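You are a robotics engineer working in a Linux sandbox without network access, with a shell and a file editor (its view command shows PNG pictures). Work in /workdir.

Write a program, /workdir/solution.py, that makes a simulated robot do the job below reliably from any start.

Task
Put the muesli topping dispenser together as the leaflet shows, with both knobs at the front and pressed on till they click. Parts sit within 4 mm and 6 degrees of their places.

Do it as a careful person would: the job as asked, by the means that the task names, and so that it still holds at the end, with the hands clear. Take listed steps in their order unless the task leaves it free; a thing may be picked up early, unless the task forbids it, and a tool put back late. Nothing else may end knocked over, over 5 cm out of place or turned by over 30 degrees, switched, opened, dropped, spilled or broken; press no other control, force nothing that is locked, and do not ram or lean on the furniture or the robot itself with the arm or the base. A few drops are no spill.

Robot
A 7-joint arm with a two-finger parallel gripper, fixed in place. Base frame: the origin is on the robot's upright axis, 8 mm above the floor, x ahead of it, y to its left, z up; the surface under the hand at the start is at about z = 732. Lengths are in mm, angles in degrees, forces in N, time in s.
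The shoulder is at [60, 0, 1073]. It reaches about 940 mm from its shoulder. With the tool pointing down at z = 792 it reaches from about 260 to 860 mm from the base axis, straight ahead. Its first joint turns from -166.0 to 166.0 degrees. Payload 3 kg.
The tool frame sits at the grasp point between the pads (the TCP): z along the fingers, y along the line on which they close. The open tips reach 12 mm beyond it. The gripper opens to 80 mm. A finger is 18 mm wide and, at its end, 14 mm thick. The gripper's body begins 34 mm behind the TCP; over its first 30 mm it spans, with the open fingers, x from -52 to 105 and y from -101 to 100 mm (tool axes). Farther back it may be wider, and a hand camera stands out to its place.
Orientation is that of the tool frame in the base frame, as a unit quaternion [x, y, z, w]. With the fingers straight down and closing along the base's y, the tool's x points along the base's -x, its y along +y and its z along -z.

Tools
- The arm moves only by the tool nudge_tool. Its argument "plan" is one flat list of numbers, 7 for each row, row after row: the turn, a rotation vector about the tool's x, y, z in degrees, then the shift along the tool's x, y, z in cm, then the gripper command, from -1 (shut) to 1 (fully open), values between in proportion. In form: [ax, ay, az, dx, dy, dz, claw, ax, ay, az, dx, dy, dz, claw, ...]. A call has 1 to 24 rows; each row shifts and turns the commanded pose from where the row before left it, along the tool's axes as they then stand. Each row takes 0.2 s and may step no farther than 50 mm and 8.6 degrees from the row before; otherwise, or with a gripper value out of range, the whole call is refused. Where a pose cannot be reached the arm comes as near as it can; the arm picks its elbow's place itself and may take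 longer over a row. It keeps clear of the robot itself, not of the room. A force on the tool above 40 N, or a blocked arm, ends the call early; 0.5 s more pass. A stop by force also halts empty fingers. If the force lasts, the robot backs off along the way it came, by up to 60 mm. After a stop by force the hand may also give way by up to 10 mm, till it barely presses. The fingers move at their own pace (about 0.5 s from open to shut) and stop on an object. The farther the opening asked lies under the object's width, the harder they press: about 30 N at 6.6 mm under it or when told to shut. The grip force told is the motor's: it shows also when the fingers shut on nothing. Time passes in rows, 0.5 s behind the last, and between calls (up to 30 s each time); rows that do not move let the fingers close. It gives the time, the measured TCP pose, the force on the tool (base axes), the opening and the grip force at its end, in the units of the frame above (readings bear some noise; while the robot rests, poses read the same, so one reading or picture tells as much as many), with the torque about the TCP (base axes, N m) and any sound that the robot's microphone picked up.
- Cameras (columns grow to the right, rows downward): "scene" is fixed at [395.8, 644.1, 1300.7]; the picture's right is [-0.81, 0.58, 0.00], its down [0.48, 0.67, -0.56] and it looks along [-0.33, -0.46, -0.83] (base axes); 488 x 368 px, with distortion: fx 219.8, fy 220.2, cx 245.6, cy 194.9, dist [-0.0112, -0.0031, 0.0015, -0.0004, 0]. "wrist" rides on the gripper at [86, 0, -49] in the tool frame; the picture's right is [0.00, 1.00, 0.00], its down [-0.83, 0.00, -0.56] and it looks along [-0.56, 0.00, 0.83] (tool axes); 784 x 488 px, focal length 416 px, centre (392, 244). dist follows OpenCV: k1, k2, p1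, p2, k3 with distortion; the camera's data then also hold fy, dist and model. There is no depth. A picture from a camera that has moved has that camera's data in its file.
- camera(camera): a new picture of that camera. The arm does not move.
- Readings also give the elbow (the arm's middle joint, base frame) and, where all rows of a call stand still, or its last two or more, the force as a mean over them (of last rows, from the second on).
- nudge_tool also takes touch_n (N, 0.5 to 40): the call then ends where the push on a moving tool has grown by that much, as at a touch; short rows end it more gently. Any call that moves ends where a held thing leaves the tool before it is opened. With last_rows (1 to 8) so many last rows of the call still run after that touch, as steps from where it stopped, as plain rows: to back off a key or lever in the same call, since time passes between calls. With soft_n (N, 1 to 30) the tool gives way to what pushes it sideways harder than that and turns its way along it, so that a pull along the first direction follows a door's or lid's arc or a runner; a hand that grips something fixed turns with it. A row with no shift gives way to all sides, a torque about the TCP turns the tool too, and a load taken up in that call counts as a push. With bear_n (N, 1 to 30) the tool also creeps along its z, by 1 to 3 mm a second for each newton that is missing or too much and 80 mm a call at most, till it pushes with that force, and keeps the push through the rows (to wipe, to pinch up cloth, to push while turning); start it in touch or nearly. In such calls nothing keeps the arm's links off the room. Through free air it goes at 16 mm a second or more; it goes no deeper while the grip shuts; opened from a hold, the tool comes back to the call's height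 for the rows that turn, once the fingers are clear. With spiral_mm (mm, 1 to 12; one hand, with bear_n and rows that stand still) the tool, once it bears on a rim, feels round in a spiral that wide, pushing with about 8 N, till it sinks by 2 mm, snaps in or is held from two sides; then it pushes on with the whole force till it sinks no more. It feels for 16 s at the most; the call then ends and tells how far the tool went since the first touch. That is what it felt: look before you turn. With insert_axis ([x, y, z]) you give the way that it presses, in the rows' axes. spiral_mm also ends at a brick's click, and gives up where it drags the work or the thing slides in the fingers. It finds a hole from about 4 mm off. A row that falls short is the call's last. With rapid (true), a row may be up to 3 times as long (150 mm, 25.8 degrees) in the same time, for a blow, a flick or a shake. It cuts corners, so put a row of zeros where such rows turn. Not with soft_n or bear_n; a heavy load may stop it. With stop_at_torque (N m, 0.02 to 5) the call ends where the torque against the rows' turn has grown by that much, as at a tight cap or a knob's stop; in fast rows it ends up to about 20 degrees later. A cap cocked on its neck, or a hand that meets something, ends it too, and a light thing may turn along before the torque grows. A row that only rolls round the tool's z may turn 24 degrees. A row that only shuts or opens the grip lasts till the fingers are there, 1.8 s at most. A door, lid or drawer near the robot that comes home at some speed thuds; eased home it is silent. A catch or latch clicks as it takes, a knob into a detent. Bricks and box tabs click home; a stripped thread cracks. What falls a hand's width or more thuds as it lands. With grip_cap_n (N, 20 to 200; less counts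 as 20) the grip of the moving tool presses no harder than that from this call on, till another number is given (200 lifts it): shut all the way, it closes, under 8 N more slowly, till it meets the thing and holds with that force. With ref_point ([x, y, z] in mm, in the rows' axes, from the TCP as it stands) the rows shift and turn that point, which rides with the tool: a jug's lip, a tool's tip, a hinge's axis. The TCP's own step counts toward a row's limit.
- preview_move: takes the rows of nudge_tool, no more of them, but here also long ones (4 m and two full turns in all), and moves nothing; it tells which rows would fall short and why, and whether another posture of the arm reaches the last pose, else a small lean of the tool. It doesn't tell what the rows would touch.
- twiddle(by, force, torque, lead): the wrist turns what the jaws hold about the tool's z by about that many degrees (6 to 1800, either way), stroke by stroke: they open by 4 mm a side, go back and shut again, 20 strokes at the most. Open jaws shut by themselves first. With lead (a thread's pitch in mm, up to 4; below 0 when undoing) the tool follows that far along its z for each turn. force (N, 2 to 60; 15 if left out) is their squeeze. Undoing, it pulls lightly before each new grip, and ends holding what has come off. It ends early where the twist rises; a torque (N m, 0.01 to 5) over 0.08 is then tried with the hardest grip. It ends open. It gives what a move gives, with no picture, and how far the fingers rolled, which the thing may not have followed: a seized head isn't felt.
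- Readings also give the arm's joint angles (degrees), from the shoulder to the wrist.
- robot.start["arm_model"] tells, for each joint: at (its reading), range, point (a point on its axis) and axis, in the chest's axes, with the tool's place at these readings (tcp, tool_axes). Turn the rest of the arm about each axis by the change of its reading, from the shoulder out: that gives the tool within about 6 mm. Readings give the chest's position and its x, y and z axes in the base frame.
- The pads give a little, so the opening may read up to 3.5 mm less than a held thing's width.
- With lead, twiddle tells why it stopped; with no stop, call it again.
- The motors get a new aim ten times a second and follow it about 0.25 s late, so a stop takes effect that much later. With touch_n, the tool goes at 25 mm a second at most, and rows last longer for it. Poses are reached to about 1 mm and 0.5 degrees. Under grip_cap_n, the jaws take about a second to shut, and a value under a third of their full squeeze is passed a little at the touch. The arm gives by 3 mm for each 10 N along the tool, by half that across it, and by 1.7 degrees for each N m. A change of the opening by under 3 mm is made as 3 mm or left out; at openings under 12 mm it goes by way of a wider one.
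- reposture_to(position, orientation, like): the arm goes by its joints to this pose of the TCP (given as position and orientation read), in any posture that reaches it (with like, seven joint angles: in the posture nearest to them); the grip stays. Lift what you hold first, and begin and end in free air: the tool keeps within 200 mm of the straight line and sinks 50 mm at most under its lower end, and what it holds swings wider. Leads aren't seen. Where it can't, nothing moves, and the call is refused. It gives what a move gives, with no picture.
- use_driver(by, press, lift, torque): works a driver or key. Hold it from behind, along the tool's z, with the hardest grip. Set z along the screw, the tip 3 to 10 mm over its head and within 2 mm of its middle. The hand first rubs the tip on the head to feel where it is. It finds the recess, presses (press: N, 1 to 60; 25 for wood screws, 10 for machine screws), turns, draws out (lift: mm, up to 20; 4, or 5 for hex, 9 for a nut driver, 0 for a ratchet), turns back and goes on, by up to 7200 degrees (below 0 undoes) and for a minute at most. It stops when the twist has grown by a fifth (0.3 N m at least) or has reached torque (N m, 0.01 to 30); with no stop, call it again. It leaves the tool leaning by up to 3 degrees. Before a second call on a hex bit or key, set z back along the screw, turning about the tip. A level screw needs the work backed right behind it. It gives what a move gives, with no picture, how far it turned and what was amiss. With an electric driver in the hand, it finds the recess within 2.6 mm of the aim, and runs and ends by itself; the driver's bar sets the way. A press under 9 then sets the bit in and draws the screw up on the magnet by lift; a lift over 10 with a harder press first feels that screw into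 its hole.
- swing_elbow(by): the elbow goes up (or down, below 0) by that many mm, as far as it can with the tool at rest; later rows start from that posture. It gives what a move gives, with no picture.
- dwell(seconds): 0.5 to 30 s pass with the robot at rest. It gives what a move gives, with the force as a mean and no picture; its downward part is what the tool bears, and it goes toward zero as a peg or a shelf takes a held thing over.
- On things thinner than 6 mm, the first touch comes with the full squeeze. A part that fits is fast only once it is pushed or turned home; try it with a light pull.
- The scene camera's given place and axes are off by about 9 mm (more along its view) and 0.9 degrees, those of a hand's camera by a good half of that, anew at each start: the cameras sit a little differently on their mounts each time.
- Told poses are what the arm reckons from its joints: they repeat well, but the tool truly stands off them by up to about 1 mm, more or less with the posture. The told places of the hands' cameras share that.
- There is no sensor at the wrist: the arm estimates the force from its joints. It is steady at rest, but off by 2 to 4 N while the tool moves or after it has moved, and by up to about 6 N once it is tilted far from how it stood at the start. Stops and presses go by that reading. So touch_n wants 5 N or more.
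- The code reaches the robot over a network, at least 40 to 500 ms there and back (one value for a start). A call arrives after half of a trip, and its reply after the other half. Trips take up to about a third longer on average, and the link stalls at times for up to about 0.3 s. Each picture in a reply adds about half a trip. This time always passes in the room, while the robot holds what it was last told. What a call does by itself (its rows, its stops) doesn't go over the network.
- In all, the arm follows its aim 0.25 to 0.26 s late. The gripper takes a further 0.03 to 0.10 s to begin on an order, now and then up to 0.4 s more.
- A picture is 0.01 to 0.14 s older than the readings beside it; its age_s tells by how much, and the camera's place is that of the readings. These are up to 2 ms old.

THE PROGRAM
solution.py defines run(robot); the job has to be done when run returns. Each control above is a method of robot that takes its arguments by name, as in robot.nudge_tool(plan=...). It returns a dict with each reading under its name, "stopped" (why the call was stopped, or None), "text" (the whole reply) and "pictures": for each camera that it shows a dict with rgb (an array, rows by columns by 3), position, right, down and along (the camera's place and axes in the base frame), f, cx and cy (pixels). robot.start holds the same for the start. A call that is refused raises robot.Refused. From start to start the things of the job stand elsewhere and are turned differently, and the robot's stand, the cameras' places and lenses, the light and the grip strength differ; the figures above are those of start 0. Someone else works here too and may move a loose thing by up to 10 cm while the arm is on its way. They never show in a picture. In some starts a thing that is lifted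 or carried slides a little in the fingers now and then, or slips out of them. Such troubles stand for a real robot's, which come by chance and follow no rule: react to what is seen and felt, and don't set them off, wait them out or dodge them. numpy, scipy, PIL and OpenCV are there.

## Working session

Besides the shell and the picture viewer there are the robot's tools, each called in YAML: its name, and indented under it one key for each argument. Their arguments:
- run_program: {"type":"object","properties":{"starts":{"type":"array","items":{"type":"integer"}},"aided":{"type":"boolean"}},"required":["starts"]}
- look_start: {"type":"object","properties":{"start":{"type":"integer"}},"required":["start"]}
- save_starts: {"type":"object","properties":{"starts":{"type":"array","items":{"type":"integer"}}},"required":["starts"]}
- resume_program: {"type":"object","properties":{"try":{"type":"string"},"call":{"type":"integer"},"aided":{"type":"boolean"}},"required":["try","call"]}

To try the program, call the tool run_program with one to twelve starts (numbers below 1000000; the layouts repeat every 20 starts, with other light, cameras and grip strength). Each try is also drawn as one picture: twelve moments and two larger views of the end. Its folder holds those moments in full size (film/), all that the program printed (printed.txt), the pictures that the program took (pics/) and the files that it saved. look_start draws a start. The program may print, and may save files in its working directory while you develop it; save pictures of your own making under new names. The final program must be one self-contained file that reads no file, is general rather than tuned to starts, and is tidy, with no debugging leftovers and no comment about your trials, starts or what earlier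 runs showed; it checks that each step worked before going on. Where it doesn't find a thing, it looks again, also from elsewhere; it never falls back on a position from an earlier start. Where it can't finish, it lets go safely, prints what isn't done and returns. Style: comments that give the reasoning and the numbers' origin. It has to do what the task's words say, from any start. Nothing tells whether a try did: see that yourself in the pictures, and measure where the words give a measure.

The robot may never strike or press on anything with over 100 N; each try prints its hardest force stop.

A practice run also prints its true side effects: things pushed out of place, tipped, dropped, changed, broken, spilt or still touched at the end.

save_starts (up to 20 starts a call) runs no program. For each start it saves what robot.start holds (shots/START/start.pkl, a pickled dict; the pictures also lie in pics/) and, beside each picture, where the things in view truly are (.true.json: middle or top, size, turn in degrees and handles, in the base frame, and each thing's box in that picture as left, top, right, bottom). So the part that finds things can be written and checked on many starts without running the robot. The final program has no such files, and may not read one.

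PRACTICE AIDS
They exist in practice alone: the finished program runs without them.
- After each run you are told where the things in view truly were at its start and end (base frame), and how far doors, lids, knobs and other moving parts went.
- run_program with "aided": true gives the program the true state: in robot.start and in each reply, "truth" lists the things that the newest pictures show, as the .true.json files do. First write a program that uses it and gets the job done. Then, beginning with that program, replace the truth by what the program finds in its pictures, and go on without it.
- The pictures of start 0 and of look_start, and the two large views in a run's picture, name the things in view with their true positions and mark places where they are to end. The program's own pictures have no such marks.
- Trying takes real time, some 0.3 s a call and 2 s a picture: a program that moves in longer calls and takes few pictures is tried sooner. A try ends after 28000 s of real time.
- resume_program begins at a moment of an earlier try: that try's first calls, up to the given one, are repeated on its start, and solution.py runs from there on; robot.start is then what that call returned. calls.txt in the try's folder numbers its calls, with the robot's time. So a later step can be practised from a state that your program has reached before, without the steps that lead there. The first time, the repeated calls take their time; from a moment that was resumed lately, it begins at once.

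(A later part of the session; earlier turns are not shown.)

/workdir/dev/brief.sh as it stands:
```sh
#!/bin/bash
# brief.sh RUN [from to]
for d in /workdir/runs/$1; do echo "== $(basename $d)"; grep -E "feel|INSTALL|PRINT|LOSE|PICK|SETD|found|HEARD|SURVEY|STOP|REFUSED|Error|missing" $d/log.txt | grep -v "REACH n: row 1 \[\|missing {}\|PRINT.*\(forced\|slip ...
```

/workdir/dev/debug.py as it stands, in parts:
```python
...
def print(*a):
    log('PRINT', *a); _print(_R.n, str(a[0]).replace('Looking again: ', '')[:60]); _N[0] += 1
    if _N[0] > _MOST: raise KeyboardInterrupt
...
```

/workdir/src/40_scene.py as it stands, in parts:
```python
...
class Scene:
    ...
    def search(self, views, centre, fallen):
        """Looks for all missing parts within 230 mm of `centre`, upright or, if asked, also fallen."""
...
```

run_program:
  starts: [110,111,112,113,114,115,116,117,118,119]

```text
start 110: the program ran to its end; ended at 685 s after 415 calls; force stops 0; side effects: none; picture: runs/046_start110/film.png
truly, at the start (base frame, mm): cream chute middle [290.0, 544.0, 776.0], turned 27.0 degrees; green paddle wheel middle [757.0, 151.0, 786.0], turned -52.0 degrees; clear hopper middle [381.0, 603.0, 796.0], turned -44.0 degrees; hopper lid middle [831.0, 211.0, 756.0], turned -52.0 degrees; cream chute middle [414.0, 521.0, 776.0], turned -30.0 degrees; green paddle wheel middle [744.0, 72.0, 780.0], turned -100.0 degrees; clear hopper middle [450.0, 582.0, 796.0], turned -38.0 degrees; hopper lid middle [894.0, 131.0, 756.0], turned -52.0 degrees; black knob middle [683.0, 93.0, 752.0], turned 128.0 degrees; black knob middle [746.0, 14.0, 752.0], turned 128.0 degrees; chute tray middle [369.0, 570.0, 744.0], turned -38.0 degrees
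truly, at the end (base frame, mm): cream chute middle [616.0, 336.0, 826.0], turned -47.0 degrees; green paddle wheel middle [611.0, 330.0, 833.0], turned 133.0 degrees; clear hopper middle [616.0, 336.0, 906.0], turned -136.0 degrees; hopper lid middle [547.0, 406.0, 967.0], turned -47.0 degrees; cream chute middle [547.0, 407.0, 826.0], turned -47.0 degrees; green paddle wheel middle [542.0, 401.0, 833.0], turned 133.0 degrees; clear hopper middle [547.0, 406.0, 906.0], turned -47.0 degrees; hopper lid middle [615.0, 336.0, 967.0], turned -47.0 degrees; black knob middle [516.0, 376.0, 833.0], turned -47.0 degrees; black knob middle [585.0, 306.0, 833.0], turned -47.0 degrees; dispenser stand middle [578.0, 368.0, 775.0], turned -47.0 degrees; chute tray middle [369.0, 570.0, 744.0], turned -38.0 degrees
52 something has been moved.
415 The dispenser is assembled and both knobs have clicked.

start 111: the program ran to its end; ended at 641 s after 405 calls; force stops 0; side effects: none; picture: runs/046_start111/film.png
truly, at the start (base frame, mm): cream chute middle [15.0, 736.0, 788.0], turned -76.0 degrees; green paddle wheel middle [546.0, 448.0, 798.0], turned -37.0 degrees; clear hopper middle [49.0, 833.0, 808.0], turned -30.0 degrees; hopper lid middle [602.0, 523.0, 768.0], turned -37.0 degrees; cream chute middle [85.0, 674.0, 788.0], turned -30.0 degrees; green paddle wheel middle [627.0, 387.0, 798.0], turned -37.0 degrees; clear hopper middle [132.0, 726.0, 808.0], turned -16.0 degrees; hopper lid middle [683.0, 463.0, 768.0], turned -37.0 degrees; black knob middle [490.0, 372.0, 764.0], turned 143.0 degrees; black knob middle [571.0, 312.0, 764.0], turned 143.0 degrees
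truly, at the end (base frame, mm): cream chute middle [287.0, 638.0, 839.0], turned -34.0 degrees; green paddle wheel middle [283.0, 631.0, 846.0], turned 146.0 degrees; clear hopper middle [287.0, 638.0, 920.0], turned -34.0 degrees; hopper lid middle [370.0, 582.0, 983.0], turned -34.0 degrees; cream chute middle [370.0, 582.0, 839.0], turned -34.0 degrees; green paddle wheel middle [366.0, 575.0, 846.0], turned 146.0 degrees; clear hopper middle [370.0, 582.0, 920.0], turned -34.0 degrees; hopper lid middle [288.0, 639.0, 983.0], turned -34.0 degrees; black knob middle [262.0, 601.0, 846.0], turned -34.0 degrees; black knob middle [345.0, 545.0, 846.0], turned -34.0 degrees; dispenser stand middle [325.0, 606.0, 787.0], turned -34.0 degrees; chute tray middle [67.0, 754.0, 755.0], turned -30.0 degrees
405 The dispenser is assembled and both knobs have clicked.

start 112: the program ran to its end; ended at 752 s after 411 calls; force stops 0; side effects: none; picture: runs/046_start112/film.png
truly, at the start (base frame, mm): cream chute middle [216.0, 529.0, 775.0], turned 23.0 degrees; green paddle wheel middle [627.0, 138.0, 786.0], turned -51.0 degrees; clear hopper middle [272.0, 593.0, 797.0], turned -118.0 degrees; hopper lid middle [698.0, 191.0, 753.0], turned -51.0 degrees; cream chute middle [293.0, 479.0, 775.0], turned -25.0 degrees; green paddle wheel middle [698.0, 53.0, 786.0], turned -51.0 degrees; clear hopper middle [347.0, 534.0, 797.0], turned -47.0 degrees; hopper lid middle [763.0, 112.0, 753.0], turned -51.0 degrees; black knob middle [562.0, 79.0, 748.0], turned 129.0 degrees; black knob middle [626.0, 0.0, 748.0], turned 129.0 degrees; chute tray middle [268.0, 537.0, 739.0], turned -47.0 degrees
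truly, at the end (base frame, mm): cream chute middle [442.0, 383.0, 831.0], turned 130.0 degrees; green paddle wheel middle [435.0, 377.0, 839.0], turned 131.0 degrees; clear hopper middle [442.0, 383.0, 920.0], turned -140.0 degrees; hopper lid middle [515.0, 297.0, 989.0], turned -50.0 degrees; cream chute middle [515.0, 297.0, 831.0], turned -50.0 degrees; green paddle wheel middle [508.0, 291.0, 839.0], turned 130.0 degrees; clear hopper middle [515.0, 297.0, 920.0], turned -50.0 degrees; hopper lid middle [443.0, 384.0, 989.0], turned -50.0 degrees; black knob middle [405.0, 351.0, 839.0], turned -49.0 degrees; black knob middle [478.0, 265.0, 839.0], turned -50.0 degrees; dispenser stand middle [475.0, 337.0, 774.0], turned -50.0 degrees; chute tray middle [268.0, 537.0, 739.0], turned -47.0 degrees
77 something has been moved.
411 The dispenser is assembled and both knobs have clicked.

start 113: the program ran to its end; ended at 679 s after 411 calls; force stops 0; side effects: none; picture: runs/046_start113/film.png
truly, at the start (base frame, mm): cream chute middle [481.0, 351.0, 771.0], turned 14.0 degrees; green paddle wheel middle [473.0, -217.0, 781.0], turned -94.0 degrees; clear hopper middle [555.0, 308.0, 791.0], turned -16.0 degrees; hopper lid middle [570.0, -224.0, 751.0], turned -94.0 degrees; cream chute middle [481.0, 244.0, 771.0], turned 32.0 degrees; green paddle wheel middle [466.0, -315.0, 781.0], turned -94.0 degrees; clear hopper middle [571.0, 235.0, 791.0], turned -102.0 degrees; hopper lid middle [562.0, -322.0, 751.0], turned -94.0 degrees; black knob middle [376.0, -210.0, 748.0], turned 86.0 degrees; black knob middle [369.0, -307.0, 748.0], turned 86.0 degrees; dispenser stand middle [519.0, 8.0, 770.0], turned -95.0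 degrees; wheel rest middle [469.0, -266.0, 745.0], turned -94.0 degrees; wheel tray middle [469.0, -266.0, 739.0], turned -94.0 degrees
truly, at the end (base frame, mm): cream chute middle [530.0, 57.0, 821.0], turned 84.0 degrees; green paddle wheel middle [521.0, 58.0, 828.0], turned 85.0 degrees; clear hopper middle [530.0, 57.0, 900.0], turned -96.0 degrees; hopper lid middle [530.0, 58.0, 961.0], turned -96.0 degrees; cream chute middle [522.0, -40.0, 821.0], turned -95.0 degrees; green paddle wheel middle [514.0, -40.0, 828.0], turned 85.0 degrees; clear hopper middle [522.0, -40.0, 900.0], turned 175.0 degrees; hopper lid middle [523.0, -40.0, 961.0], turned -95.0 degrees; black knob middle [486.0, 62.0, 828.0], turned -95.0 degrees; black knob middle [479.0, -37.0, 828.0], turned -95.0 degrees; dispenser stand middle [521.0, 9.0, 770.0], turned -95.0 degrees; chute tray middle [522.0, 300.0, 739.0], turned -102.0 degrees
183 something has been moved.
411 The dispenser is assembled and both knobs have clicked.

start 114: the program ran to its end; ended at 789 s after 406 calls; force stops 0; side effects: none; picture: runs/046_start114/film.png
truly, at the start (base frame, mm): cream chute middle [66.0, 691.0, 784.0], turned 83.0 degrees; green paddle wheel middle [542.0, 340.0, 794.0], turned -42.0 degrees; clear hopper middle [133.0, 766.0, 805.0], turned -73.0 degrees; hopper lid middle [606.0, 415.0, 763.0], turned -42.0 degrees; cream chute middle [139.0, 638.0, 784.0], turned -27.0 degrees; green paddle wheel middle [508.0, 296.0, 788.0], turned 42.0 degrees; clear hopper middle [218.0, 709.0, 805.0], turned 71.0 degrees; hopper lid middle [688.0, 340.0, 763.0], turned -42.0 degrees; black knob middle [474.0, 269.0, 759.0], turned 138.0 degrees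; black knob middle [556.0, 194.0, 759.0], turned 138.0 degrees; dispenser stand middle [392.0, 498.0, 783.0], turned -41.0 degrees; wheel rest middle [581.0, 305.0, 756.0], turned -42.0 degrees; wheel tray middle [581.0, 305.0, 750.0], turned -42.0 degrees; chute tray middle [115.0, 687.0, 750.0], turned -35.0 degrees
truly, at the end (base frame, mm): cream chute middle [356.0, 537.0, 836.0], turned 139.0 degrees; green paddle wheel middle [430.0, 465.0, 844.0], turned 139.0 degrees; clear hopper middle [355.0, 537.0, 921.0], turned -131.0 degrees; hopper lid middle [355.0, 537.0, 985.0], turned 50.0 degrees; cream chute middle [435.0, 469.0, 836.0], turned -41.0 degrees; green paddle wheel middle [352.0, 532.0, 844.0], turned -41.0 degrees; clear hopper middle [435.0, 470.0, 921.0], turned 49.0 degrees; hopper lid middle [435.0, 471.0, 985.0], turned -41.0 degrees; black knob middle [327.0, 504.0, 844.0], turned -41.0 degrees; black knob middle [406.0, 437.0, 844.0], turned -41.0 degrees; dispenser stand middle [392.0, 499.0, 783.0], turned -41.0 degrees
406 The dispenser is assembled and both knobs have clicked.

start 115: the program ran to its end; ended at 603 s after 386 calls; force stops 0; side effects: none; picture: runs/046_start115/film.png
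truly, at the start (base frame, mm): cream chute middle [391.0, 541.0, 786.0], turned 30.0 degrees; green paddle wheel middle [758.0, 118.0, 797.0], turned -57.0 degrees; clear hopper middle [486.0, 593.0, 808.0], turned -55.0 degrees; hopper lid middle [840.0, 170.0, 764.0], turned -57.0 degrees; cream chute middle [476.0, 457.0, 786.0], turned 44.0 degrees; green paddle wheel middle [816.0, 28.0, 797.0], turned -57.0 degrees; clear hopper middle [542.0, 538.0, 808.0], turned 100.0 degrees; hopper lid middle [897.0, 80.0, 764.0], turned -57.0 degrees; black knob middle [676.0, 65.0, 760.0], turned 123.0 degrees; black knob middle [733.0, -25.0, 760.0], turned 123.0 degrees; chute tray middle [469.0, 509.0, 751.0], turned -55.0 degrees
truly, at the end (base frame, mm): cream chute middle [676.0, 262.0, 840.0], turned -57.0 degrees; green paddle wheel middle [612.0, 350.0, 848.0], turned 122.0 degrees; clear hopper middle [618.0, 354.0, 927.0], turned -57.0 degrees; hopper lid middle [618.0, 354.0, 993.0], turned 33.0 degrees; cream chute middle [618.0, 354.0, 840.0], turned -57.0 degrees; green paddle wheel middle [669.0, 258.0, 848.0], turned 123.0 degrees; clear hopper middle [677.0, 263.0, 927.0], turned 33.0 degrees; hopper lid middle [677.0, 262.0, 993.0], turned -57.0 degrees; black knob middle [579.0, 329.0, 848.0], turned -58.0 degrees; black knob middle [636.0, 237.0, 848.0], turned -57.0 degrees; dispenser stand middle [642.0, 305.0, 785.0], turned -57.0 degrees; chute tray middle [469.0, 509.0, 751.0], turned -55.0 degrees
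386 The dispenser is assembled and both knobs have clicked.

start 116: the program ran to its end; ended at 711 s after 388 calls; force stops 0; side effects: none; picture: runs/046_start116/film.png
truly, at the start (base frame, mm): cream chute middle [162.0, 655.0, 786.0], turned -123.0 degrees; green paddle wheel middle [688.0, 364.0, 796.0], turned -33.0 degrees; clear hopper middle [238.0, 764.0, 806.0], turned -33.0 degrees; hopper lid middle [734.0, 441.0, 767.0], turned -33.0 degrees; cream chute middle [284.0, 593.0, 786.0], turned -33.0 degrees; green paddle wheel middle [758.0, 253.0, 790.0], turned 148.0 degrees; clear hopper middle [296.0, 721.0, 806.0], turned -103.0 degrees; hopper lid middle [821.0, 384.0, 767.0], turned -33.0 degrees; black knob middle [635.0, 290.0, 763.0], turned 147.0 degrees; black knob middle [722.0, 234.0, 763.0], turned 147.0 degrees
truly, at the end (base frame, mm): cream chute middle [461.0, 551.0, 834.0], turned 145.0 degrees; green paddle wheel middle [537.0, 488.0, 841.0], turned 145.0 degrees; clear hopper middle [461.0, 552.0, 912.0], turned -35.0 degrees; hopper lid middle [460.0, 553.0, 971.0], turned -125.0 degrees; cream chute middle [541.0, 495.0, 834.0], turned -35.0 degrees; green paddle wheel middle [457.0, 546.0, 841.0], turned -35.0 degrees; clear hopper middle [541.0, 495.0, 912.0], turned -35.0 degrees; hopper lid middle [541.0, 495.0, 971.0], turned -36.0 degrees; black knob middle [437.0, 518.0, 841.0], turned -35.0 degrees; black knob middle [517.0, 460.0, 841.0], turned -35.0 degrees; dispenser stand middle [498.0, 518.0, 785.0], turned -35.0 degrees; chute tray middle [255.0, 685.0, 755.0], turned -33.0 degrees
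388 The dispenser is assembled and both knobs have clicked.

start 117: the program ran to its end; ended at 695 s after 442 calls; force stops 0; side effects: none; picture: runs/046_start117/film.png
truly, at the start (base frame, mm): cream chute middle [213.0, 544.0, 786.0], turned -51.0 degrees; green paddle wheel middle [631.0, 87.0, 797.0], turned -51.0 degrees; clear hopper middle [302.0, 606.0, 808.0], turned -87.0 degrees; hopper lid middle [704.0, 143.0, 764.0], turned -51.0 degrees; cream chute middle [277.0, 496.0, 786.0], turned -33.0 degrees; green paddle wheel middle [699.0, 2.0, 797.0], turned -51.0 degrees; clear hopper middle [365.0, 532.0, 808.0], turned -133.0 degrees; hopper lid middle [769.0, 62.0, 764.0], turned -51.0 degrees; black knob middle [561.0, 28.0, 760.0], turned 129.0 degrees; black knob middle [627.0, -53.0, 760.0], turned 129.0 degrees
truly, at the end (base frame, mm): cream chute middle [463.0, 347.0, 841.0], turned -53.0 degrees; green paddle wheel middle [455.0, 342.0, 850.0], turned 127.0 degrees; clear hopper middle [463.0, 348.0, 930.0], turned -143.0 degrees; hopper lid middle [529.0, 262.0, 997.0], turned -53.0 degrees; cream chute middle [529.0, 260.0, 841.0], turned -53.0 degrees; green paddle wheel middle [522.0, 255.0, 850.0], turned 127.0 degrees; clear hopper middle [529.0, 261.0, 930.0], turned 127.0 degrees; hopper lid middle [463.0, 349.0, 997.0], turned -53.0 degrees; black knob middle [423.0, 319.0, 850.0], turned -53.0 degrees; black knob middle [491.0, 232.0, 850.0], turned -53.0 degrees; dispenser stand middle [491.0, 300.0, 785.0], turned -53.0 degrees
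343 something has been moved.
398 something is not where it was.
442 The dispenser is assembled and both knobs have clicked.

start 118: the program ran to its end; ended at 730 s after 395 calls; force stops 0; side effects: none; picture: runs/046_start118/film.png
truly, at the start (base frame, mm): cream chute middle [0.0, 573.0, 787.0], turned -35.0 degrees; green paddle wheel middle [513.0, 314.0, 796.0], turned -38.0 degrees; clear hopper middle [71.0, 642.0, 806.0], turned 45.0 degrees; hopper lid middle [567.0, 391.0, 767.0], turned -38.0 degrees; cream chute middle [97.0, 506.0, 787.0], turned -35.0 degrees; green paddle wheel middle [589.0, 254.0, 796.0], turned -38.0 degrees; clear hopper middle [134.0, 592.0, 806.0], turned 157.0 degrees; hopper lid middle [651.0, 324.0, 767.0], turned -38.0 degrees; black knob middle [451.0, 243.0, 763.0], turned 142.0 degrees; black knob middle [535.0, 177.0, 763.0], turned 142.0 degrees; dispenser stand middle [332.0, 441.0, 786.0], turned -35.0 degrees; wheel rest middle [551.0, 284.0, 760.0], turned -38.0 degrees; wheel tray middle [551.0, 284.0, 755.0], turned -38.0 degrees; topping dispenser leaflet middle [463.0, 760.0, 873.0], turned -18.0 degrees; chute tray middle [83.0, 588.0, 755.0], turned -35.0 degrees
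truly, at the end (base frame, mm): cream chute middle [296.0, 474.0, 835.0], turned -35.0 degrees; green paddle wheel middle [292.0, 469.0, 843.0], turned 145.0 degrees; clear hopper middle [297.0, 474.0, 914.0], turned 55.0 degrees; hopper lid middle [297.0, 474.0, 974.0], turned -35.0 degrees; cream chute middle [375.0, 418.0, 835.0], turned -35.0 degrees; green paddle wheel middle [371.0, 411.0, 843.0], turned 144.0 degrees; clear hopper middle [376.0, 418.0, 914.0], turned 55.0 degrees; hopper lid middle [376.0, 418.0, 974.0], turned -35.0 degrees; black knob middle [272.0, 440.0, 843.0], turned -35.0 degrees; black knob middle [350.0, 383.0, 843.0], turned -36.0 degrees; dispenser stand middle [333.0, 442.0, 786.0], turned -35.0 degrees; chute tray middle [83.0, 588.0, 755.0], turned -35.0 degrees
395 The dispenser is assembled and both knobs have clicked.

start 119: the program ran to its end; ended at 605 s after 395 calls; force stops 0; side effects: none; picture: runs/046_start119/film.png
truly, at the start (base frame, mm): cream chute middle [258.0, 547.0, 783.0], turned -95.0 degrees; green paddle wheel middle [590.0, 109.0, 794.0], turned -57.0 degrees; clear hopper middle [316.0, 626.0, 805.0], turned 74.0 degrees; hopper lid middle [669.0, 155.0, 761.0], turned -57.0 degrees; cream chute middle [319.0, 465.0, 783.0], turned -51.0 degrees; green paddle wheel middle [649.0, 19.0, 794.0], turned -57.0 degrees; clear hopper middle [432.0, 524.0, 805.0], turned 50.0 degrees; hopper lid middle [722.0, 73.0, 761.0], turned -57.0 degrees; black knob middle [517.0, 55.0, 757.0], turned 123.0 degrees; black knob middle [570.0, -26.0, 757.0], turned 123.0 degrees; chute tray middle [330.0, 542.0, 748.0], turned -51.0 degrees
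truly, at the end (base frame, mm): cream chute middle [478.0, 359.0, 837.0], turned -60.0 degrees; green paddle wheel middle [472.0, 355.0, 845.0], turned 121.0 degrees; clear hopper middle [479.0, 360.0, 924.0], turned 31.0 degrees; hopper lid middle [479.0, 360.0, 990.0], turned 30.0 degrees; cream chute middle [533.0, 265.0, 837.0], turned -59.0 degrees; green paddle wheel middle [525.0, 259.0, 845.0], turned 121.0 degrees; clear hopper middle [534.0, 265.0, 924.0], turned 31.0 degrees; hopper lid middle [534.0, 266.0, 990.0], turned -59.0 degrees; black knob middle [438.0, 335.0, 845.0], turned -59.0 degrees; black knob middle [492.0, 240.0, 845.0], turned -60.0 degrees; dispenser stand middle [501.0, 309.0, 782.0], turned -60.0 degrees; chute tray middle [330.0, 542.0, 748.0], turned -51.0 degrees
395 The dispenser is assembled and both knobs have clicked.
```

```bash
cd /workdir && ls runs/046_start110 && dev/brief.sh '046*' && cat runs/046_start110/printed.txt
```

```text
calls.txt
film
film.png
log.txt
meta.json
pics
printed.txt
solution.py
== 046_start110

 52 LOSE chute@[-324.4  -90.7   38.5] t0 y27 err 
 52 PRINT Looking again: something has been moved.
 68   found loose chute@[-259.1 -122.7   37.6] t0 y-155 0.83/500 err  | 68 chute 0.0 [0.35] I79 [-0.57] | 95 chute 1.7 [0.55] I106 [0.03] | 120 wheel 0.0 [-0.94] I131 [0.16] | 151 wheel 0.0 [-0.22] I169 [-1.08] | 190 knob 0.0 [0.56] I208 [0.41] snap | 242 knob 0.0 [-0.36] I260 [-0.03] snap | 293 hopper 0.0 [0.70] I310 [0.36] | 324 hopper 0.0 [-0.28] I337 [0.16] | 351 lid 0.7 [-0.04] I362 [0.09] | 378 lid 1.3 [0.77] I389 [-0.07]
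415 PRINT The dispenser is assembled and both knobs have clicked.
== 046_start111

 48   found loose chute@[-237.5  -78.    38.4] t0 y149 0.87/508 err 
 48   found loose chute@[-329.9  -66.5   38.6] t0 y104 0.85/517 err 
 48   found loose hopper@[-227.2   -8.7   59. ] t0 y74 0.85/436 err 
 48   found loose hopper@[-355.5   33.2   59.4] t0 y59 0.74/493 err  | 48 chute 0.7 [-0.15] I59 [-0.22] | 73 chute 1.0 [-0.63] I84 [-0.19] | 100 wheel 0.0 [0.07] I113 [-0.01] | 136 wheel 0.0 [-0.25] I155 [-0.60] | 178 knob 0.0 [0.26] I197 [1.14] snap | 230 knob 0.0 [0.01] I251 [1.51] snap | 286 hopper 0.0 [0.81] I305 [0.14] | 319 hopper 0.7 [-0.35] I330 [0.27] | 345 lid 0.0 [0.91] I356 [0.66] | 371 lid 0.0 [0.51] I382 [0.42]
405 PRINT The dispenser is assembled and both knobs have clicked.
== 046_start112
 [0.38] I55 [-0.68] | 69 chute 1.3
 77 LOSE chute@[-314.5  -72.6   42.1] t0 y23 err 
 77 PRINT Looking again: something has been moved.
 90   found loose chute@[-236.6 -101.3   42. ] t0 y23 0.90/453 err  | 90 chute 1.0 [-0.44] I101 [-0.58] | 115 wheel 0.0 [0.64] I128 [-0.34] | 152 wheel 0.0 [0.88] I172 [-0.59] | 193 knob 0.0 [-0.05] I211 [0.93] snap | 242 knob 0.0 [-0.51] I260 [0.90] snap | 291 hopper 0.0 [0.35] I309 [0.65] | 323 hopper 0.0 [-0.09] I334 [0.96] | 349 lid 0.0 [0.77] I360 [0.26] | 377 lid 1.3 [-0.03] I388 [0.44]
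411 PRINT The dispenser is assembled and both knobs have clicked.
== 046_start113
 [-0.26] I55 [-0.07] | 71 chute 1.3 [0.29] I82 [-0.34] | 96 wheel 0.0 [-0.27] I107 [-0.44] | 128 wheel 0.0 [-0.07] I146 [-0.94] | 168 knob 0.7
183 LOSE knob@[ 229.7 -121.9   13.6] t0 y10 err 
183 PRINT Looking again: something has been moved.
197   found loose knob@[ 283.1 -154.3   15.3] t3 y80 0.79/326 err  | 197 knob 0.9 [0.03] I208 [1.09] snap | 241 knob 0.0 [0.27] I258 [-0.09] snap | 293 hopper 0.0 [0.96] I313 [0.52] | 327 hopper 0.0 [0.40] I338 [0.34] | 352 lid 1.3 [0.94] I363 [0.42] | 377 lid 0.0 [-0.20] I388 [0.08]
411 PRINT The dispenser is assembled and both knobs have clicked.
== 046_start114

 48   found loose rest@[269.8 -22.4  11. ] t0 y138 0.89/201 err 
 48   found loose lid@[216.6  78.   18.2] t0 y48 0.78/410 err 
 48   found loose wheel@[217.5 -21.3  50.3] t0 y18 0.69/397 err 
 48   found loose lid@[327.7  74.3  19.4] t0 y48 0.76/424 err 
 48   found loose wheel@[220.5 -76.4  44.1] t0 y42 0.67/352 err 
 48   found loose knob@[ 322.8 -122.3   14.7] t0 y0 0.83/311 err 
 48   found loose knob@[ 211.6 -119.4   14.4] t0 y10 0.82/299 err 
 48   missing {'chute': 2, 'hopper': 2} bare 0
 60   found loose chute@[-282.3  -59.4   40. ] t0 y153 0.84/491 err 
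 60   found loose chute@[-372.7  -67.2   40.3] t0 y83 0.83/508 err 
 60   found loose hopper@[-371.2   33.2   61.3] t0 y17 0.81/492 err 
 60   found loose hopper@[-269.2   45.8   61.3] t0 y70 0.78/532 err  | 60 chute 0.0 [0.39] I73 [-0.34] | 87 chute 1.3 [0.15] I98 [-0.36] | 112 wheel 0.0 [-0.75] I123 [-0.29] | 147 wheel 0.0 [-0.31] I167 [-0.62] | 188 knob 0.0 [0.39] I206 [0.45] snap | 239 knob 0.0 [0.05] I257 [1.76] snap | 287 hopper 0.0 [-0.27] I305 [0.46] | 319 hopper 0.0 [0.16] I330 [0.18] | 345 lid 1.3 [0.42] I356 [0.27] | 370 lid 0.0 [-0.74] I383 [0.51]
406 PRINT The dispenser is assembled and both knobs have clicked.
== 046_start115
 [0.85] I55 [0.12] | 71 chute 1.3 [-0.29] I84 [-0.37] | 98 wheel 0.0 [0.51] I111 [-0.05] | 131 wheel 0.0 [0.01] I149 [-0.56] | 170 knob 0.0 [0.02] I188 [1.01] snap | 220 knob 0.0 [0.46] I238 [0.09] snap | 270 hopper 0.0 [-0.37] I288 [-0.01] | 302 hopper 0.0 [0.22] I313 [0.31] | 327 lid 2.0 [0.16] I338 [0.47] | 352 lid 1.3 [-0.30] I363 [0.26]
386 PRINT The dispenser is assembled and both knobs have clicked.
== 046_start116
 [-0.72] I57 [-0.14] | 71 chute 0.0 [-0.19] I84 [-0.60] | 100 wheel 0.0 [-0.27] I113 [-0.20] | 134 wheel 0.0 [0.40] I152 [-0.76] | 173 knob 0.0 [0.26] I191 [0.83] snap | 222 knob 0.0 [0.07] I240 [1.03] snap | 271 hopper 0.0 [-0.12] I289 [0.31] | 303 hopper 0.0 [-0.26] I314 [0.14] | 329 lid 1.3 [1.57] I340 [-0.22] | 354 lid 1.3 [1.18] I365 [-0.45]
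388 PRINT The dispenser is assembled and both knobs have clicked.
== 046_start117
 [0.11] I57 [-0.93] | 71 chute 0.0 [0.72] I82 [-0.31] | 96 wheel 0.0 [0.14] I109 [-0.40] | 131 wheel 0.0 [0.11] I149 [-0.97] | 170 knob 0.0 [0.03] I190 [1.37] snap | 223 knob 0.0 [-0.40] I241 [1.11] snap | 278 hopper 0.0 [-0.12] I295 [0.26] | 309 hopper 0.0 [-0.04] I320 [0.26] | 335 lid 1.3
343 LOSE lid@[254.5  75.4  19.9] t0 y39 err 
343 PRINT Looking again: something has been moved.
357   found loose lid@[283.2 106.3  21.1] t0 y39 0.72/397 err  | 357 lid 0.0 [-0.30] I368 [0.73] | 383 lid 0.7 [0.06] I394
398 PRINT Looking again: something is not where it was. I419 [0.38]
442 PRINT The dispenser is assembled and both knobs have clicked.
== 046_start118
 [-0.13] I55 [0.10] | 69 chute 0.0 [0.46] I80 [-0.57] | 94 wheel 0.0 [-0.41] I107 [-0.81] | 129 wheel 0.0 [-0.08] I147 [-0.71] | 169 knob 0.0 [0.54] I187 [0.77] snap | 220 knob 0.0 [-0.10] I240 [0.66] snap | 273 hopper 0.0 [1.06] I291 [0.26] | 305 hopper 0.0 [-0.26] I318 [0.07] | 332 lid 1.3 [1.05] I345 [0.70] | 359 lid 0.0 [-0.38] I370 [0.76]
395 PRINT The dispenser is assembled and both knobs have clicked.
== 046_start119
 [0.26] I55 [-0.03] | 71 chute 1.3 [1.12] I82 [-0.26] | 96 wheel 0.0 [-0.20] I107 [0.72] | 129 wheel 0.0 [-0.11] I147 [-0.50] | 169 knob 0.0 [0.14] I187 [0.63] snap | 220 knob 0.0 [0.38] I238 [0.96] snap | 276 hopper 0.0 [0.33] I294 [0.29] | 308 hopper 0.0 [-0.39] I319 [0.49] | 334 lid 1.3 [0.50] I345 [0.40] | 359 lid 0.0 [-0.12] I370 [0.01]
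395 PRINT The dispenser is assembled and both knobs have clicked.
52 something has been moved.
415 The dispenser is assembled and both knobs have clicked.
```

View /workdir/runs/046_start117/film.png

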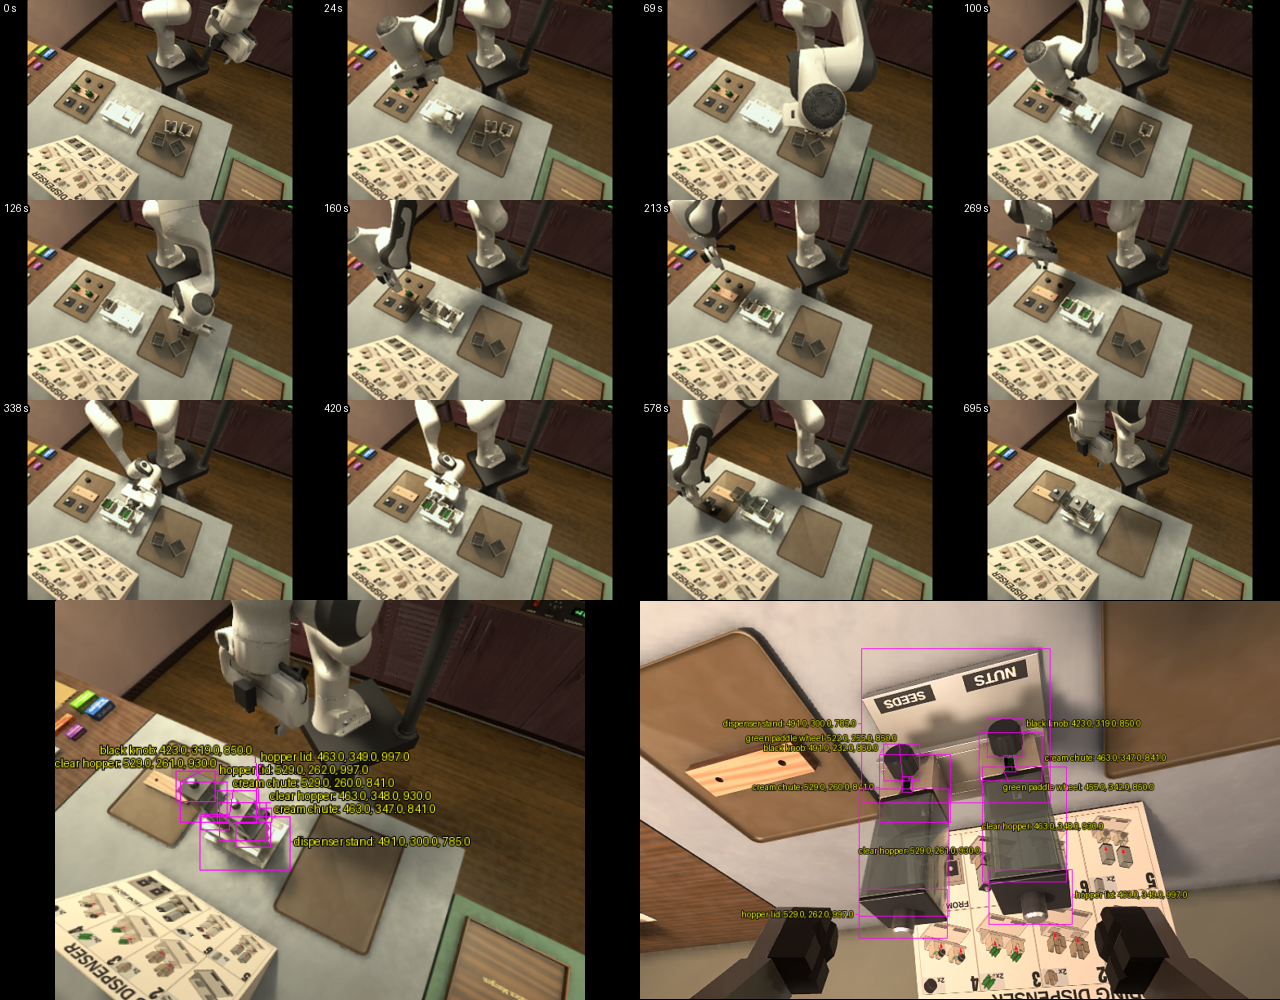

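run_program:
  starts: [120,121,122,123,124,125,126,127,128,129]

```text
start 120: the program ran to its end; ended at 605 s after 385 calls; force stops 0; side effects: none; picture: runs/047_start120/film.png
truly, at the start (base frame, mm): cream chute middle [41.0, 653.0, 771.0], turned -144.0 degrees; green paddle wheel middle [545.0, 323.0, 781.0], turned -34.0 degrees; clear hopper middle [78.0, 760.0, 791.0], turned -39.0 degrees; hopper lid middle [594.0, 401.0, 751.0], turned -34.0 degrees; cream chute middle [118.0, 593.0, 771.0], turned -165.0 degrees; green paddle wheel middle [628.0, 268.0, 781.0], turned -34.0 degrees; clear hopper middle [137.0, 696.0, 791.0], turned 63.0 degrees; hopper lid middle [681.0, 343.0, 751.0], turned -34.0 degrees; black knob middle [492.0, 248.0, 747.0], turned 146.0 degrees; black knob middle [579.0, 190.0, 747.0], turned 146.0 degrees
truly, at the end (base frame, mm): cream chute middle [309.0, 528.0, 821.0], turned -36.0 degrees; green paddle wheel middle [304.0, 520.0, 829.0], turned 144.0 degrees; clear hopper middle [309.0, 527.0, 902.0], turned -36.0 degrees; hopper lid middle [309.0, 527.0, 963.0], turned -36.0 degrees; cream chute middle [389.0, 469.0, 821.0], turned 144.0 degrees; green paddle wheel middle [384.0, 462.0, 829.0], turned 144.0 degrees; clear hopper middle [390.0, 468.0, 902.0], turned 54.0 degrees; hopper lid middle [389.0, 468.0, 963.0], turned -36.0 degrees; black knob middle [283.0, 492.0, 829.0], turned -36.0 degrees; black knob middle [363.0, 433.0, 829.0], turned -36.0 degrees; dispenser stand middle [346.0, 495.0, 770.0], turned -36.0 degrees
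385 The dispenser is assembled and both knobs have clicked.

start 121: the program ran to its end; ended at 664 s after 401 calls; force stops 0; side effects: none; picture: runs/047_start121/film.png
truly, at the start (base frame, mm): cream chute middle [111.0, 594.0, 777.0], turned 23.0 degrees; green paddle wheel middle [522.0, 142.0, 781.0], turned -23.0 degrees; clear hopper middle [174.0, 660.0, 799.0], turned -41.0 degrees; hopper lid middle [592.0, 282.0, 755.0], turned -45.0 degrees; cream chute middle [165.0, 505.0, 777.0], turned 138.0 degrees; green paddle wheel middle [605.0, 141.0, 788.0], turned -45.0 degrees; clear hopper middle [220.0, 567.0, 799.0], turned -147.0 degrees; hopper lid middle [668.0, 204.0, 755.0], turned -45.0 degrees; black knob middle [464.0, 155.0, 751.0], turned 135.0 degrees; black knob middle [541.0, 78.0, 751.0], turned 135.0 degrees
truly, at the end (base frame, mm): cream chute middle [358.0, 433.0, 832.0], turned 133.0 degrees; green paddle wheel middle [350.0, 427.0, 840.0], turned 132.0 degrees; clear hopper middle [358.0, 433.0, 920.0], turned -48.0 degrees; hopper lid middle [358.0, 433.0, 987.0], turned 43.0 degrees; cream chute middle [433.0, 354.0, 832.0], turned 133.0 degrees; green paddle wheel middle [428.0, 349.0, 840.0], turned 133.0 degrees; clear hopper middle [433.0, 354.0, 920.0], turned -137.0 degrees; hopper lid middle [433.0, 354.0, 987.0], turned -47.0 degrees; black knob middle [322.0, 400.0, 840.0], turned -48.0 degrees; black knob middle [400.0, 322.0, 840.0], turned -47.0 degrees; dispenser stand middle [392.0, 390.0, 777.0], turned -47.0 degrees; chute tray middle [183.0, 578.0, 741.0], turned -41.0 degrees
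401 The dispenser is assembled and both knobs have clicked.

start 122: the program ran to its end; ended at 639 s after 421 calls; force stops 0; side effects: none; picture: runs/047_start122/film.png
truly, at the start (base frame, mm): cream chute middle [77.0, 725.0, 785.0], turned -86.0 degrees; green paddle wheel middle [624.0, 379.0, 796.0], turned -45.0 degrees; clear hopper middle [159.0, 775.0, 806.0], turned -56.0 degrees; hopper lid middle [687.0, 446.0, 765.0], turned -45.0 degrees; cream chute middle [187.0, 660.0, 785.0], turned 157.0 degrees; green paddle wheel middle [696.0, 307.0, 796.0], turned -45.0 degrees; clear hopper middle [248.0, 737.0, 806.0], turned -33.0 degrees; hopper lid middle [763.0, 371.0, 765.0], turned -45.0 degrees; black knob middle [557.0, 315.0, 761.0], turned 135.0 degrees; black knob middle [633.0, 239.0, 761.0], turned 135.0 degrees; wheel rest middle [660.0, 343.0, 758.0], turned -45.0 degrees; wheel tray middle [660.0, 343.0, 752.0], turned -45.0 degrees
truly, at the end (base frame, mm): cream chute middle [374.0, 584.0, 836.0], turned -36.0 degrees; green paddle wheel middle [369.0, 576.0, 844.0], turned 144.0 degrees; clear hopper middle [375.0, 584.0, 919.0], turned -126.0 degrees; hopper lid middle [375.0, 584.0, 982.0], turned -36.0 degrees; cream chute middle [457.0, 524.0, 836.0], turned 144.0 degrees; green paddle wheel middle [451.0, 516.0, 844.0], turned 144.0 degrees; clear hopper middle [457.0, 524.0, 919.0], turned -35.0 degrees; hopper lid middle [457.0, 524.0, 982.0], turned -35.0 degrees; black knob middle [347.0, 547.0, 844.0], turned -36.0 degrees; black knob middle [430.0, 487.0, 844.0], turned -36.0 degrees; dispenser stand middle [413.0, 550.0, 784.0], turned -36.0 degrees
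421 The dispenser is assembled and both knobs have clicked.

start 123: the program ran to its end; ended at 591 s after 389 calls; force stops 0; side effects: none; picture: runs/047_start123/film.png
truly, at the start (base frame, mm): cream chute middle [308.0, 558.0, 778.0], turned 137.0 degrees; green paddle wheel middle [632.0, 130.0, 782.0], turned -50.0 degrees; clear hopper middle [386.0, 615.0, 797.0], turned -129.0 degrees; hopper lid middle [754.0, 204.0, 758.0], turned -54.0 degrees; cream chute middle [374.0, 496.0, 778.0], turned -147.0 degrees; green paddle wheel middle [745.0, 67.0, 788.0], turned -54.0 degrees; clear hopper middle [417.0, 547.0, 797.0], turned -48.0 degrees; hopper lid middle [821.0, 114.0, 758.0], turned -54.0 degrees; black knob middle [612.0, 99.0, 754.0], turned 126.0 degrees; black knob middle [678.0, 8.0, 754.0], turned 126.0 degrees
truly, at the end (base frame, mm): cream chute middle [511.0, 392.0, 826.0], turned 130.0 degrees; green paddle wheel middle [505.0, 387.0, 833.0], turned 130.0 degrees; clear hopper middle [511.0, 392.0, 904.0], turned -140.0 degrees; hopper lid middle [511.0, 392.0, 964.0], turned -50.0 degrees; cream chute middle [575.0, 317.0, 826.0], turned 130.0 degrees; green paddle wheel middle [569.0, 312.0, 833.0], turned 129.0 degrees; clear hopper middle [575.0, 318.0, 904.0], turned -139.0 degrees; hopper lid middle [576.0, 318.0, 964.0], turned -49.0 degrees; black knob middle [479.0, 364.0, 833.0], turned -50.0 degrees; black knob middle [542.0, 290.0, 833.0], turned -51.0 degrees; dispenser stand middle [539.0, 351.0, 777.0], turned -50.0 degrees; chute tray middle [334.0, 555.0, 746.0], turned -48.0 degrees
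389 The dispenser is assembled and both knobs have clicked.

start 124: the program ran to its end; ended at 747 s after 427 calls; force stops 0; side effects: none; picture: runs/047_start124/film.png
truly, at the start (base frame, mm): cream chute middle [155.0, 622.0, 778.0], turned -37.0 degrees; green paddle wheel middle [634.0, 276.0, 788.0], turned -38.0 degrees; clear hopper middle [207.0, 672.0, 798.0], turned 131.0 degrees; hopper lid middle [690.0, 355.0, 757.0], turned -38.0 degrees; cream chute middle [253.0, 587.0, 778.0], turned 128.0 degrees; green paddle wheel middle [715.0, 213.0, 788.0], turned -38.0 degrees; clear hopper middle [326.0, 647.0, 798.0], turned -37.0 degrees; hopper lid middle [778.0, 286.0, 757.0], turned -38.0 degrees; black knob middle [571.0, 203.0, 753.0], turned 142.0 degrees; black knob middle [659.0, 134.0, 753.0], turned 142.0 degrees; chute tray middle [241.0, 635.0, 744.0], turned -37.0 degrees; dispenser stand middle [467.0, 453.0, 777.0], turned -43.0 degrees
truly, at the end (base frame, mm): cream chute middle [510.0, 424.0, 829.0], turned -42.0 degrees; green paddle wheel middle [429.0, 485.0, 836.0], turned 138.0 degrees; clear hopper middle [434.0, 492.0, 911.0], turned 138.0 degrees; hopper lid middle [435.0, 492.0, 974.0], turned 48.0 degrees; cream chute middle [434.0, 492.0, 829.0], turned 139.0 degrees; green paddle wheel middle [506.0, 420.0, 836.0], turned 137.0 degrees; clear hopper middle [510.0, 425.0, 911.0], turned -42.0 degrees; hopper lid middle [510.0, 425.0, 974.0], turned -42.0 degrees; black knob middle [404.0, 458.0, 836.0], turned -42.0 degrees; black knob middle [481.0, 393.0, 836.0], turned -43.0 degrees; dispenser stand middle [468.0, 454.0, 777.0], turned -42.0 degrees; chute tray middle [241.0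, 635.0, 744.0], turned -37.0 degrees
427 The dispenser is assembled and both knobs have clicked.

start 125: the program ran to its end; ended at 592 s after 389 calls; force stops 0; side effects: none; picture: runs/047_start125/film.png
truly, at the start (base frame, mm): cream chute middle [172.0, 493.0, 774.0], turned 91.0 degrees; green paddle wheel middle [637.0, 179.0, 785.0], turned -39.0 degrees; clear hopper middle [238.0, 645.0, 795.0], turned -59.0 degrees; hopper lid middle [696.0, 260.0, 754.0], turned -39.0 degrees; cream chute middle [242.0, 454.0, 774.0], turned -41.0 degrees; green paddle wheel middle [716.0, 116.0, 785.0], turned -39.0 degrees; clear hopper middle [325.0, 549.0, 795.0], turned -41.0 degrees; hopper lid middle [781.0, 191.0, 754.0], turned -39.0 degrees; black knob middle [571.0, 104.0, 750.0], turned 141.0 degrees; black knob middle [656.0, 36.0, 750.0], turned 141.0 degrees; chute tray middle [238.0, 541.0, 741.0], turned -41.0 degrees
truly, at the end (base frame, mm): cream chute middle [436.0, 398.0, 825.0], turned 139.0 degrees; green paddle wheel middle [429.0, 391.0, 833.0], turned 139.0 degrees; clear hopper middle [436.0, 398.0, 907.0], turned -42.0 degrees; hopper lid middle [436.0, 399.0, 969.0], turned -42.0 degrees; cream chute middle [512.0, 331.0, 825.0], turned -42.0 degrees; green paddle wheel middle [508.0, 327.0, 833.0], turned 139.0 degrees; clear hopper middle [512.0, 331.0, 907.0], turned -42.0 degrees; hopper lid middle [512.0, 332.0, 969.0], turned -42.0 degrees; black knob middle [406.0, 364.0, 833.0], turned -41.0 degrees; black knob middle [484.0, 299.0, 833.0], turned -41.0 degrees; dispenser stand middle [471.0, 360.0, 774.0], turned -42.0 degrees; chute tray middle [238.0, 541.0, 741.0], turned -41.0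 degrees
389 The dispenser is assembled and both knobs have clicked.

start 126: the program ran to its end; ended at 611 s after 386 calls; force stops 0; side effects: none; picture: runs/047_start126/film.png
truly, at the start (base frame, mm): cream chute middle [344.0, 456.0, 790.0], turned 33.0 degrees; green paddle wheel middle [685.0, 24.0, 801.0], turned -59.0 degrees; clear hopper middle [412.0, 559.0, 812.0], turned 141.0 degrees; hopper lid middle [770.0, 69.0, 768.0], turned -59.0 degrees; cream chute middle [383.0, 402.0, 790.0], turned -64.0 degrees; green paddle wheel middle [742.0, -69.0, 801.0], turned -59.0 degrees; clear hopper middle [464.0, 495.0, 812.0], turned 39.0 degrees; hopper lid middle [821.0, -15.0, 768.0], turned -59.0 degrees; black knob middle [606.0, -30.0, 763.0], turned 121.0 degrees; black knob middle [656.0, -114.0, 763.0], turned 121.0 degrees; wheel rest middle [713.0, -22.0, 760.0], turned -59.0 degrees; dispenser stand middle [574.0, 238.0, 789.0], turned -59.0 degrees; wheel tray middle [713.0, -22.0, 754.0], turned -59.0 degrees
truly, at the end (base frame, mm): cream chute middle [550.0, 289.0, 845.0], turned -59.0 degrees; green paddle wheel middle [542.0, 284.0, 853.0], turned 121.0 degrees; clear hopper middle [551.0, 289.0, 933.0], turned 121.0 degrees; hopper lid middle [550.0, 288.0, 1001.0], turned 31.0 degrees; cream chute middle [606.0, 193.0, 845.0], turned 121.0 degrees; green paddle wheel middle [598.0, 187.0, 853.0], turned 121.0 degrees; clear hopper middle [606.0, 193.0, 933.0], turned -59.0 degrees; hopper lid middle [606.0, 193.0, 1001.0], turned -59.0 degrees; black knob middle [508.0, 264.0, 853.0], turned -59.0 degrees; black knob middle [564.0, 167.0, 853.0], turned -59.0 degrees; dispenser stand middle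 [574.0, 238.0, 789.0], turned -59.0 degrees; chute tray middle [414.0, 477.0, 754.0], turned -64.0 degrees
386 The dispenser is assembled and both knobs have clicked.

start 127: the program ran to its end; ended at 604 s after 396 calls; force stops 0; side effects: none; picture: runs/047_start127/film.png
truly, at the start (base frame, mm): cream chute middle [230.0, 633.0, 773.0], turned -53.0 degrees; green paddle wheel middle [617.0, 187.0, 784.0], turned -60.0 degrees; clear hopper middle [329.0, 691.0, 796.0], turned 79.0 degrees; hopper lid middle [708.0, 233.0, 751.0], turned -60.0 degrees; cream chute middle [296.0, 545.0, 773.0], turned -53.0 degrees; green paddle wheel middle [585.0, 113.0, 778.0], turned -79.0 degrees; clear hopper middle [369.0, 592.0, 796.0], turned -85.0 degrees; hopper lid middle [757.0, 146.0, 751.0], turned -60.0 degrees; black knob middle [531.0, 133.0, 747.0], turned 120.0 degrees; black knob middle [580.0, 46.0, 747.0], turned 120.0 degrees
truly, at the end (base frame, mm): cream chute middle [482.0, 431.0, 829.0], turned -57.0 degrees; green paddle wheel middle [534.0, 332.0, 837.0], turned 123.0 degrees; clear hopper middle [483.0, 431.0, 917.0], turned 33.0 degrees; hopper lid middle [482.0, 432.0, 985.0], turned -57.0 degrees; cream chute middle [542.0, 338.0, 829.0], turned -57.0 degrees; green paddle wheel middle [476.0, 426.0, 837.0], turned 123.0 degrees; clear hopper middle [542.0, 338.0, 917.0], turned -147.0 degrees; hopper lid middle [542.0, 338.0, 985.0], turned -58.0 degrees; black knob middle [443.0, 404.0, 837.0], turned -57.0 degrees; black knob middle [501.0, 310.0, 837.0], turned -57.0 degrees; dispenser stand middle [508.0, 381.0, 773.0], turned -57.0 degrees
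396 The dispenser is assembled and both knobs have clicked.

start 128: the program ran to its end; ended at 623 s after 389 calls; force stops 0; side effects: none; picture: runs/047_start128/film.png
truly, at the start (base frame, mm): cream chute middle [296.0, 667.0, 788.0], turned -72.0 degrees; green paddle wheel middle [653.0, 259.0, 798.0], turned -50.0 degrees; clear hopper middle [335.0, 748.0, 809.0], turned -142.0 degrees; hopper lid middle [721.0, 317.0, 766.0], turned -50.0 degrees; cream chute middle [360.0, 600.0, 788.0], turned -57.0 degrees; green paddle wheel middle [722.0, 177.0, 798.0], turned -50.0 degrees; clear hopper middle [409.0, 672.0, 809.0], turned -110.0 degrees; hopper lid middle [790.0, 235.0, 766.0], turned -50.0 degrees; black knob middle [585.0, 201.0, 762.0], turned 130.0 degrees; black knob middle [654.0, 119.0, 762.0], turned 130.0 degrees
truly, at the end (base frame, mm): cream chute middle [515.0, 498.0, 842.0], turned -55.0 degrees; green paddle wheel middle [509.0, 493.0, 850.0], turned 125.0 degrees; clear hopper middle [576.0, 410.0, 929.0], turned -145.0 degrees; hopper lid middle [514.0, 498.0, 995.0], turned 35.0 degrees; cream chute middle [576.0, 410.0, 842.0], turned -55.0 degrees; green paddle wheel middle [568.0, 404.0, 850.0], turned 125.0 degrees; clear hopper middle [515.0, 498.0, 929.0], turned -145.0 degrees; hopper lid middle [577.0, 410.0, 995.0], turned -55.0 degrees; black knob middle [478.0, 471.0, 850.0], turned -55.0 degrees; black knob middle [537.0, 382.0, 850.0], turned -55.0 degrees; dispenser stand middle [542.0, 451.0, 787.0], turned -55.0 degrees; chute tray middle [375.0, 680.0, 752.0], turned -57.0 degrees
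389 The dispenser is assembled and both knobs have clicked.

start 129: the program ran to its end; ended at 632 s after 381 calls; force stops 0; side effects: none; picture: runs/047_start129/film.png
truly, at the start (base frame, mm): cream chute middle [142.0, 546.0, 783.0], turned -40.0 degrees; green paddle wheel middle [642.0, 244.0, 793.0], turned -44.0 degrees; clear hopper middle [188.0, 624.0, 804.0], turned -104.0 degrees; hopper lid middle [711.0, 319.0, 762.0], turned -44.0 degrees; cream chute middle [221.0, 497.0, 783.0], turned -25.0 degrees; green paddle wheel middle [716.0, 172.0, 793.0], turned -44.0 degrees; clear hopper middle [287.0, 564.0, 804.0], turned 104.0 degrees; hopper lid middle [789.0, 244.0, 762.0], turned -44.0 degrees; black knob middle [569.0, 172.0, 758.0], turned 136.0 degrees; black knob middle [647.0, 96.0, 758.0], turned 136.0 degrees
truly, at the end (base frame, mm): cream chute middle [421.0, 453.0, 834.0], turned -38.0 degrees; green paddle wheel middle [416.0, 448.0, 842.0], turned 142.0 degrees; clear hopper middle [421.0, 454.0, 918.0], turned -128.0 degrees; hopper lid middle [420.0, 454.0, 981.0], turned -37.0 degrees; cream chute middle [503.0, 389.0, 834.0], turned -38.0 degrees; green paddle wheel middle [499.0, 382.0, 842.0], turned 143.0 degrees; clear hopper middle [503.0, 390.0, 918.0], turned 52.0 degrees; hopper lid middle [502.0, 390.0, 981.0], turned -38.0 degrees; black knob middle [394.0, 419.0, 842.0], turned -38.0 degrees; black knob middle [476.0, 353.0, 842.0], turned -37.0 degrees; dispenser stand middle [459.0, 417.0, 782.0], turned -38.0 degrees; chute tray middle [230.0, 558.0, 749.0], turned -40.0 degrees
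381 The dispenser is assembled and both knobs have clicked.
```

```bash
cd /workdir && grep -hE "PRINT|HEARD|STOP" runs/047*/log.txt | sed 's/^ *[0-9]* //' | cut -c1-80 | sort | uniq -c | sort -rn | head -20; grep -h "held" runs/04[67]*/log.txt | awk '{print}' | python3 -c "
import sys,re,numpy as np
big=0;n=0
for l in sys.stdin:
    m=re.search(r'held (\w+) \[(.*?)\] \[(.*?)\]',l)
    if not m: continue
    p=np.array(m.group(2).split(),float); r=np.array(m.group(3).split(),float); n+=1
    if np.linalg.norm(p)>5: big+=1; print(l.strip()[:110])
print(n,big)
" | tail -30
```

```text
     20 HEARD snap
     10 PRINT The dispenser is assembled and both knobs have clicked.
      2 STOP nudge_tool stopped in row 4: the force on the tool changed by as much as wa
      1 STOP nudge_tool stopped in row 6: the force on the tool changed by as much as wa
      1 STOP REACH n: row 1 [-33.9  72.4  65.3 147.  163.7  80.  -61.3] [442.1 404.  898
      1 STOP REACH n: row 1 [-28.5  62.8  63.7 160.3 163.2  87.8 -56.4] [324.4 401.4 901
      1 STOP REACH n: row 1 [-28.4  84.1  69.6 133.9 163.5  72.  -70. ] [476.  471.6 910
      1 STOP REACH n: row 1 [-20.1  72.   58.6 137.2 163.8  81.9 -55.4] [447.6 450.5 850
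      1 STOP REACH n: row 1 [-13.   72.2  66.6 135.1 163.6  67.9 -58.9] [347.  547.7 902
      1 STOP REACH n: row 1 [-12.7  65.7  62.3 148.9 163.2  81.4 -55.3] [283.7 493.  885
141     held wheel [0.7 0.2 5.1] [ 0.1 -2.7  1.9] 0.80/113 w 7.60 err
145     held wheel [0.7 0.2 5.2] [ 0.1 -2.8  2.2] 0.79/112 w 7.60 err
383     held lid [-1.5 -0.1  7. ] [-0.1 -0.5 -0. ] 0.88/74 w 16.60 err
386     held lid [-1.5 -0.   7.1] [-0.1 -0.5  0.1] 0.88/75 w 16.60 err
410 4
```

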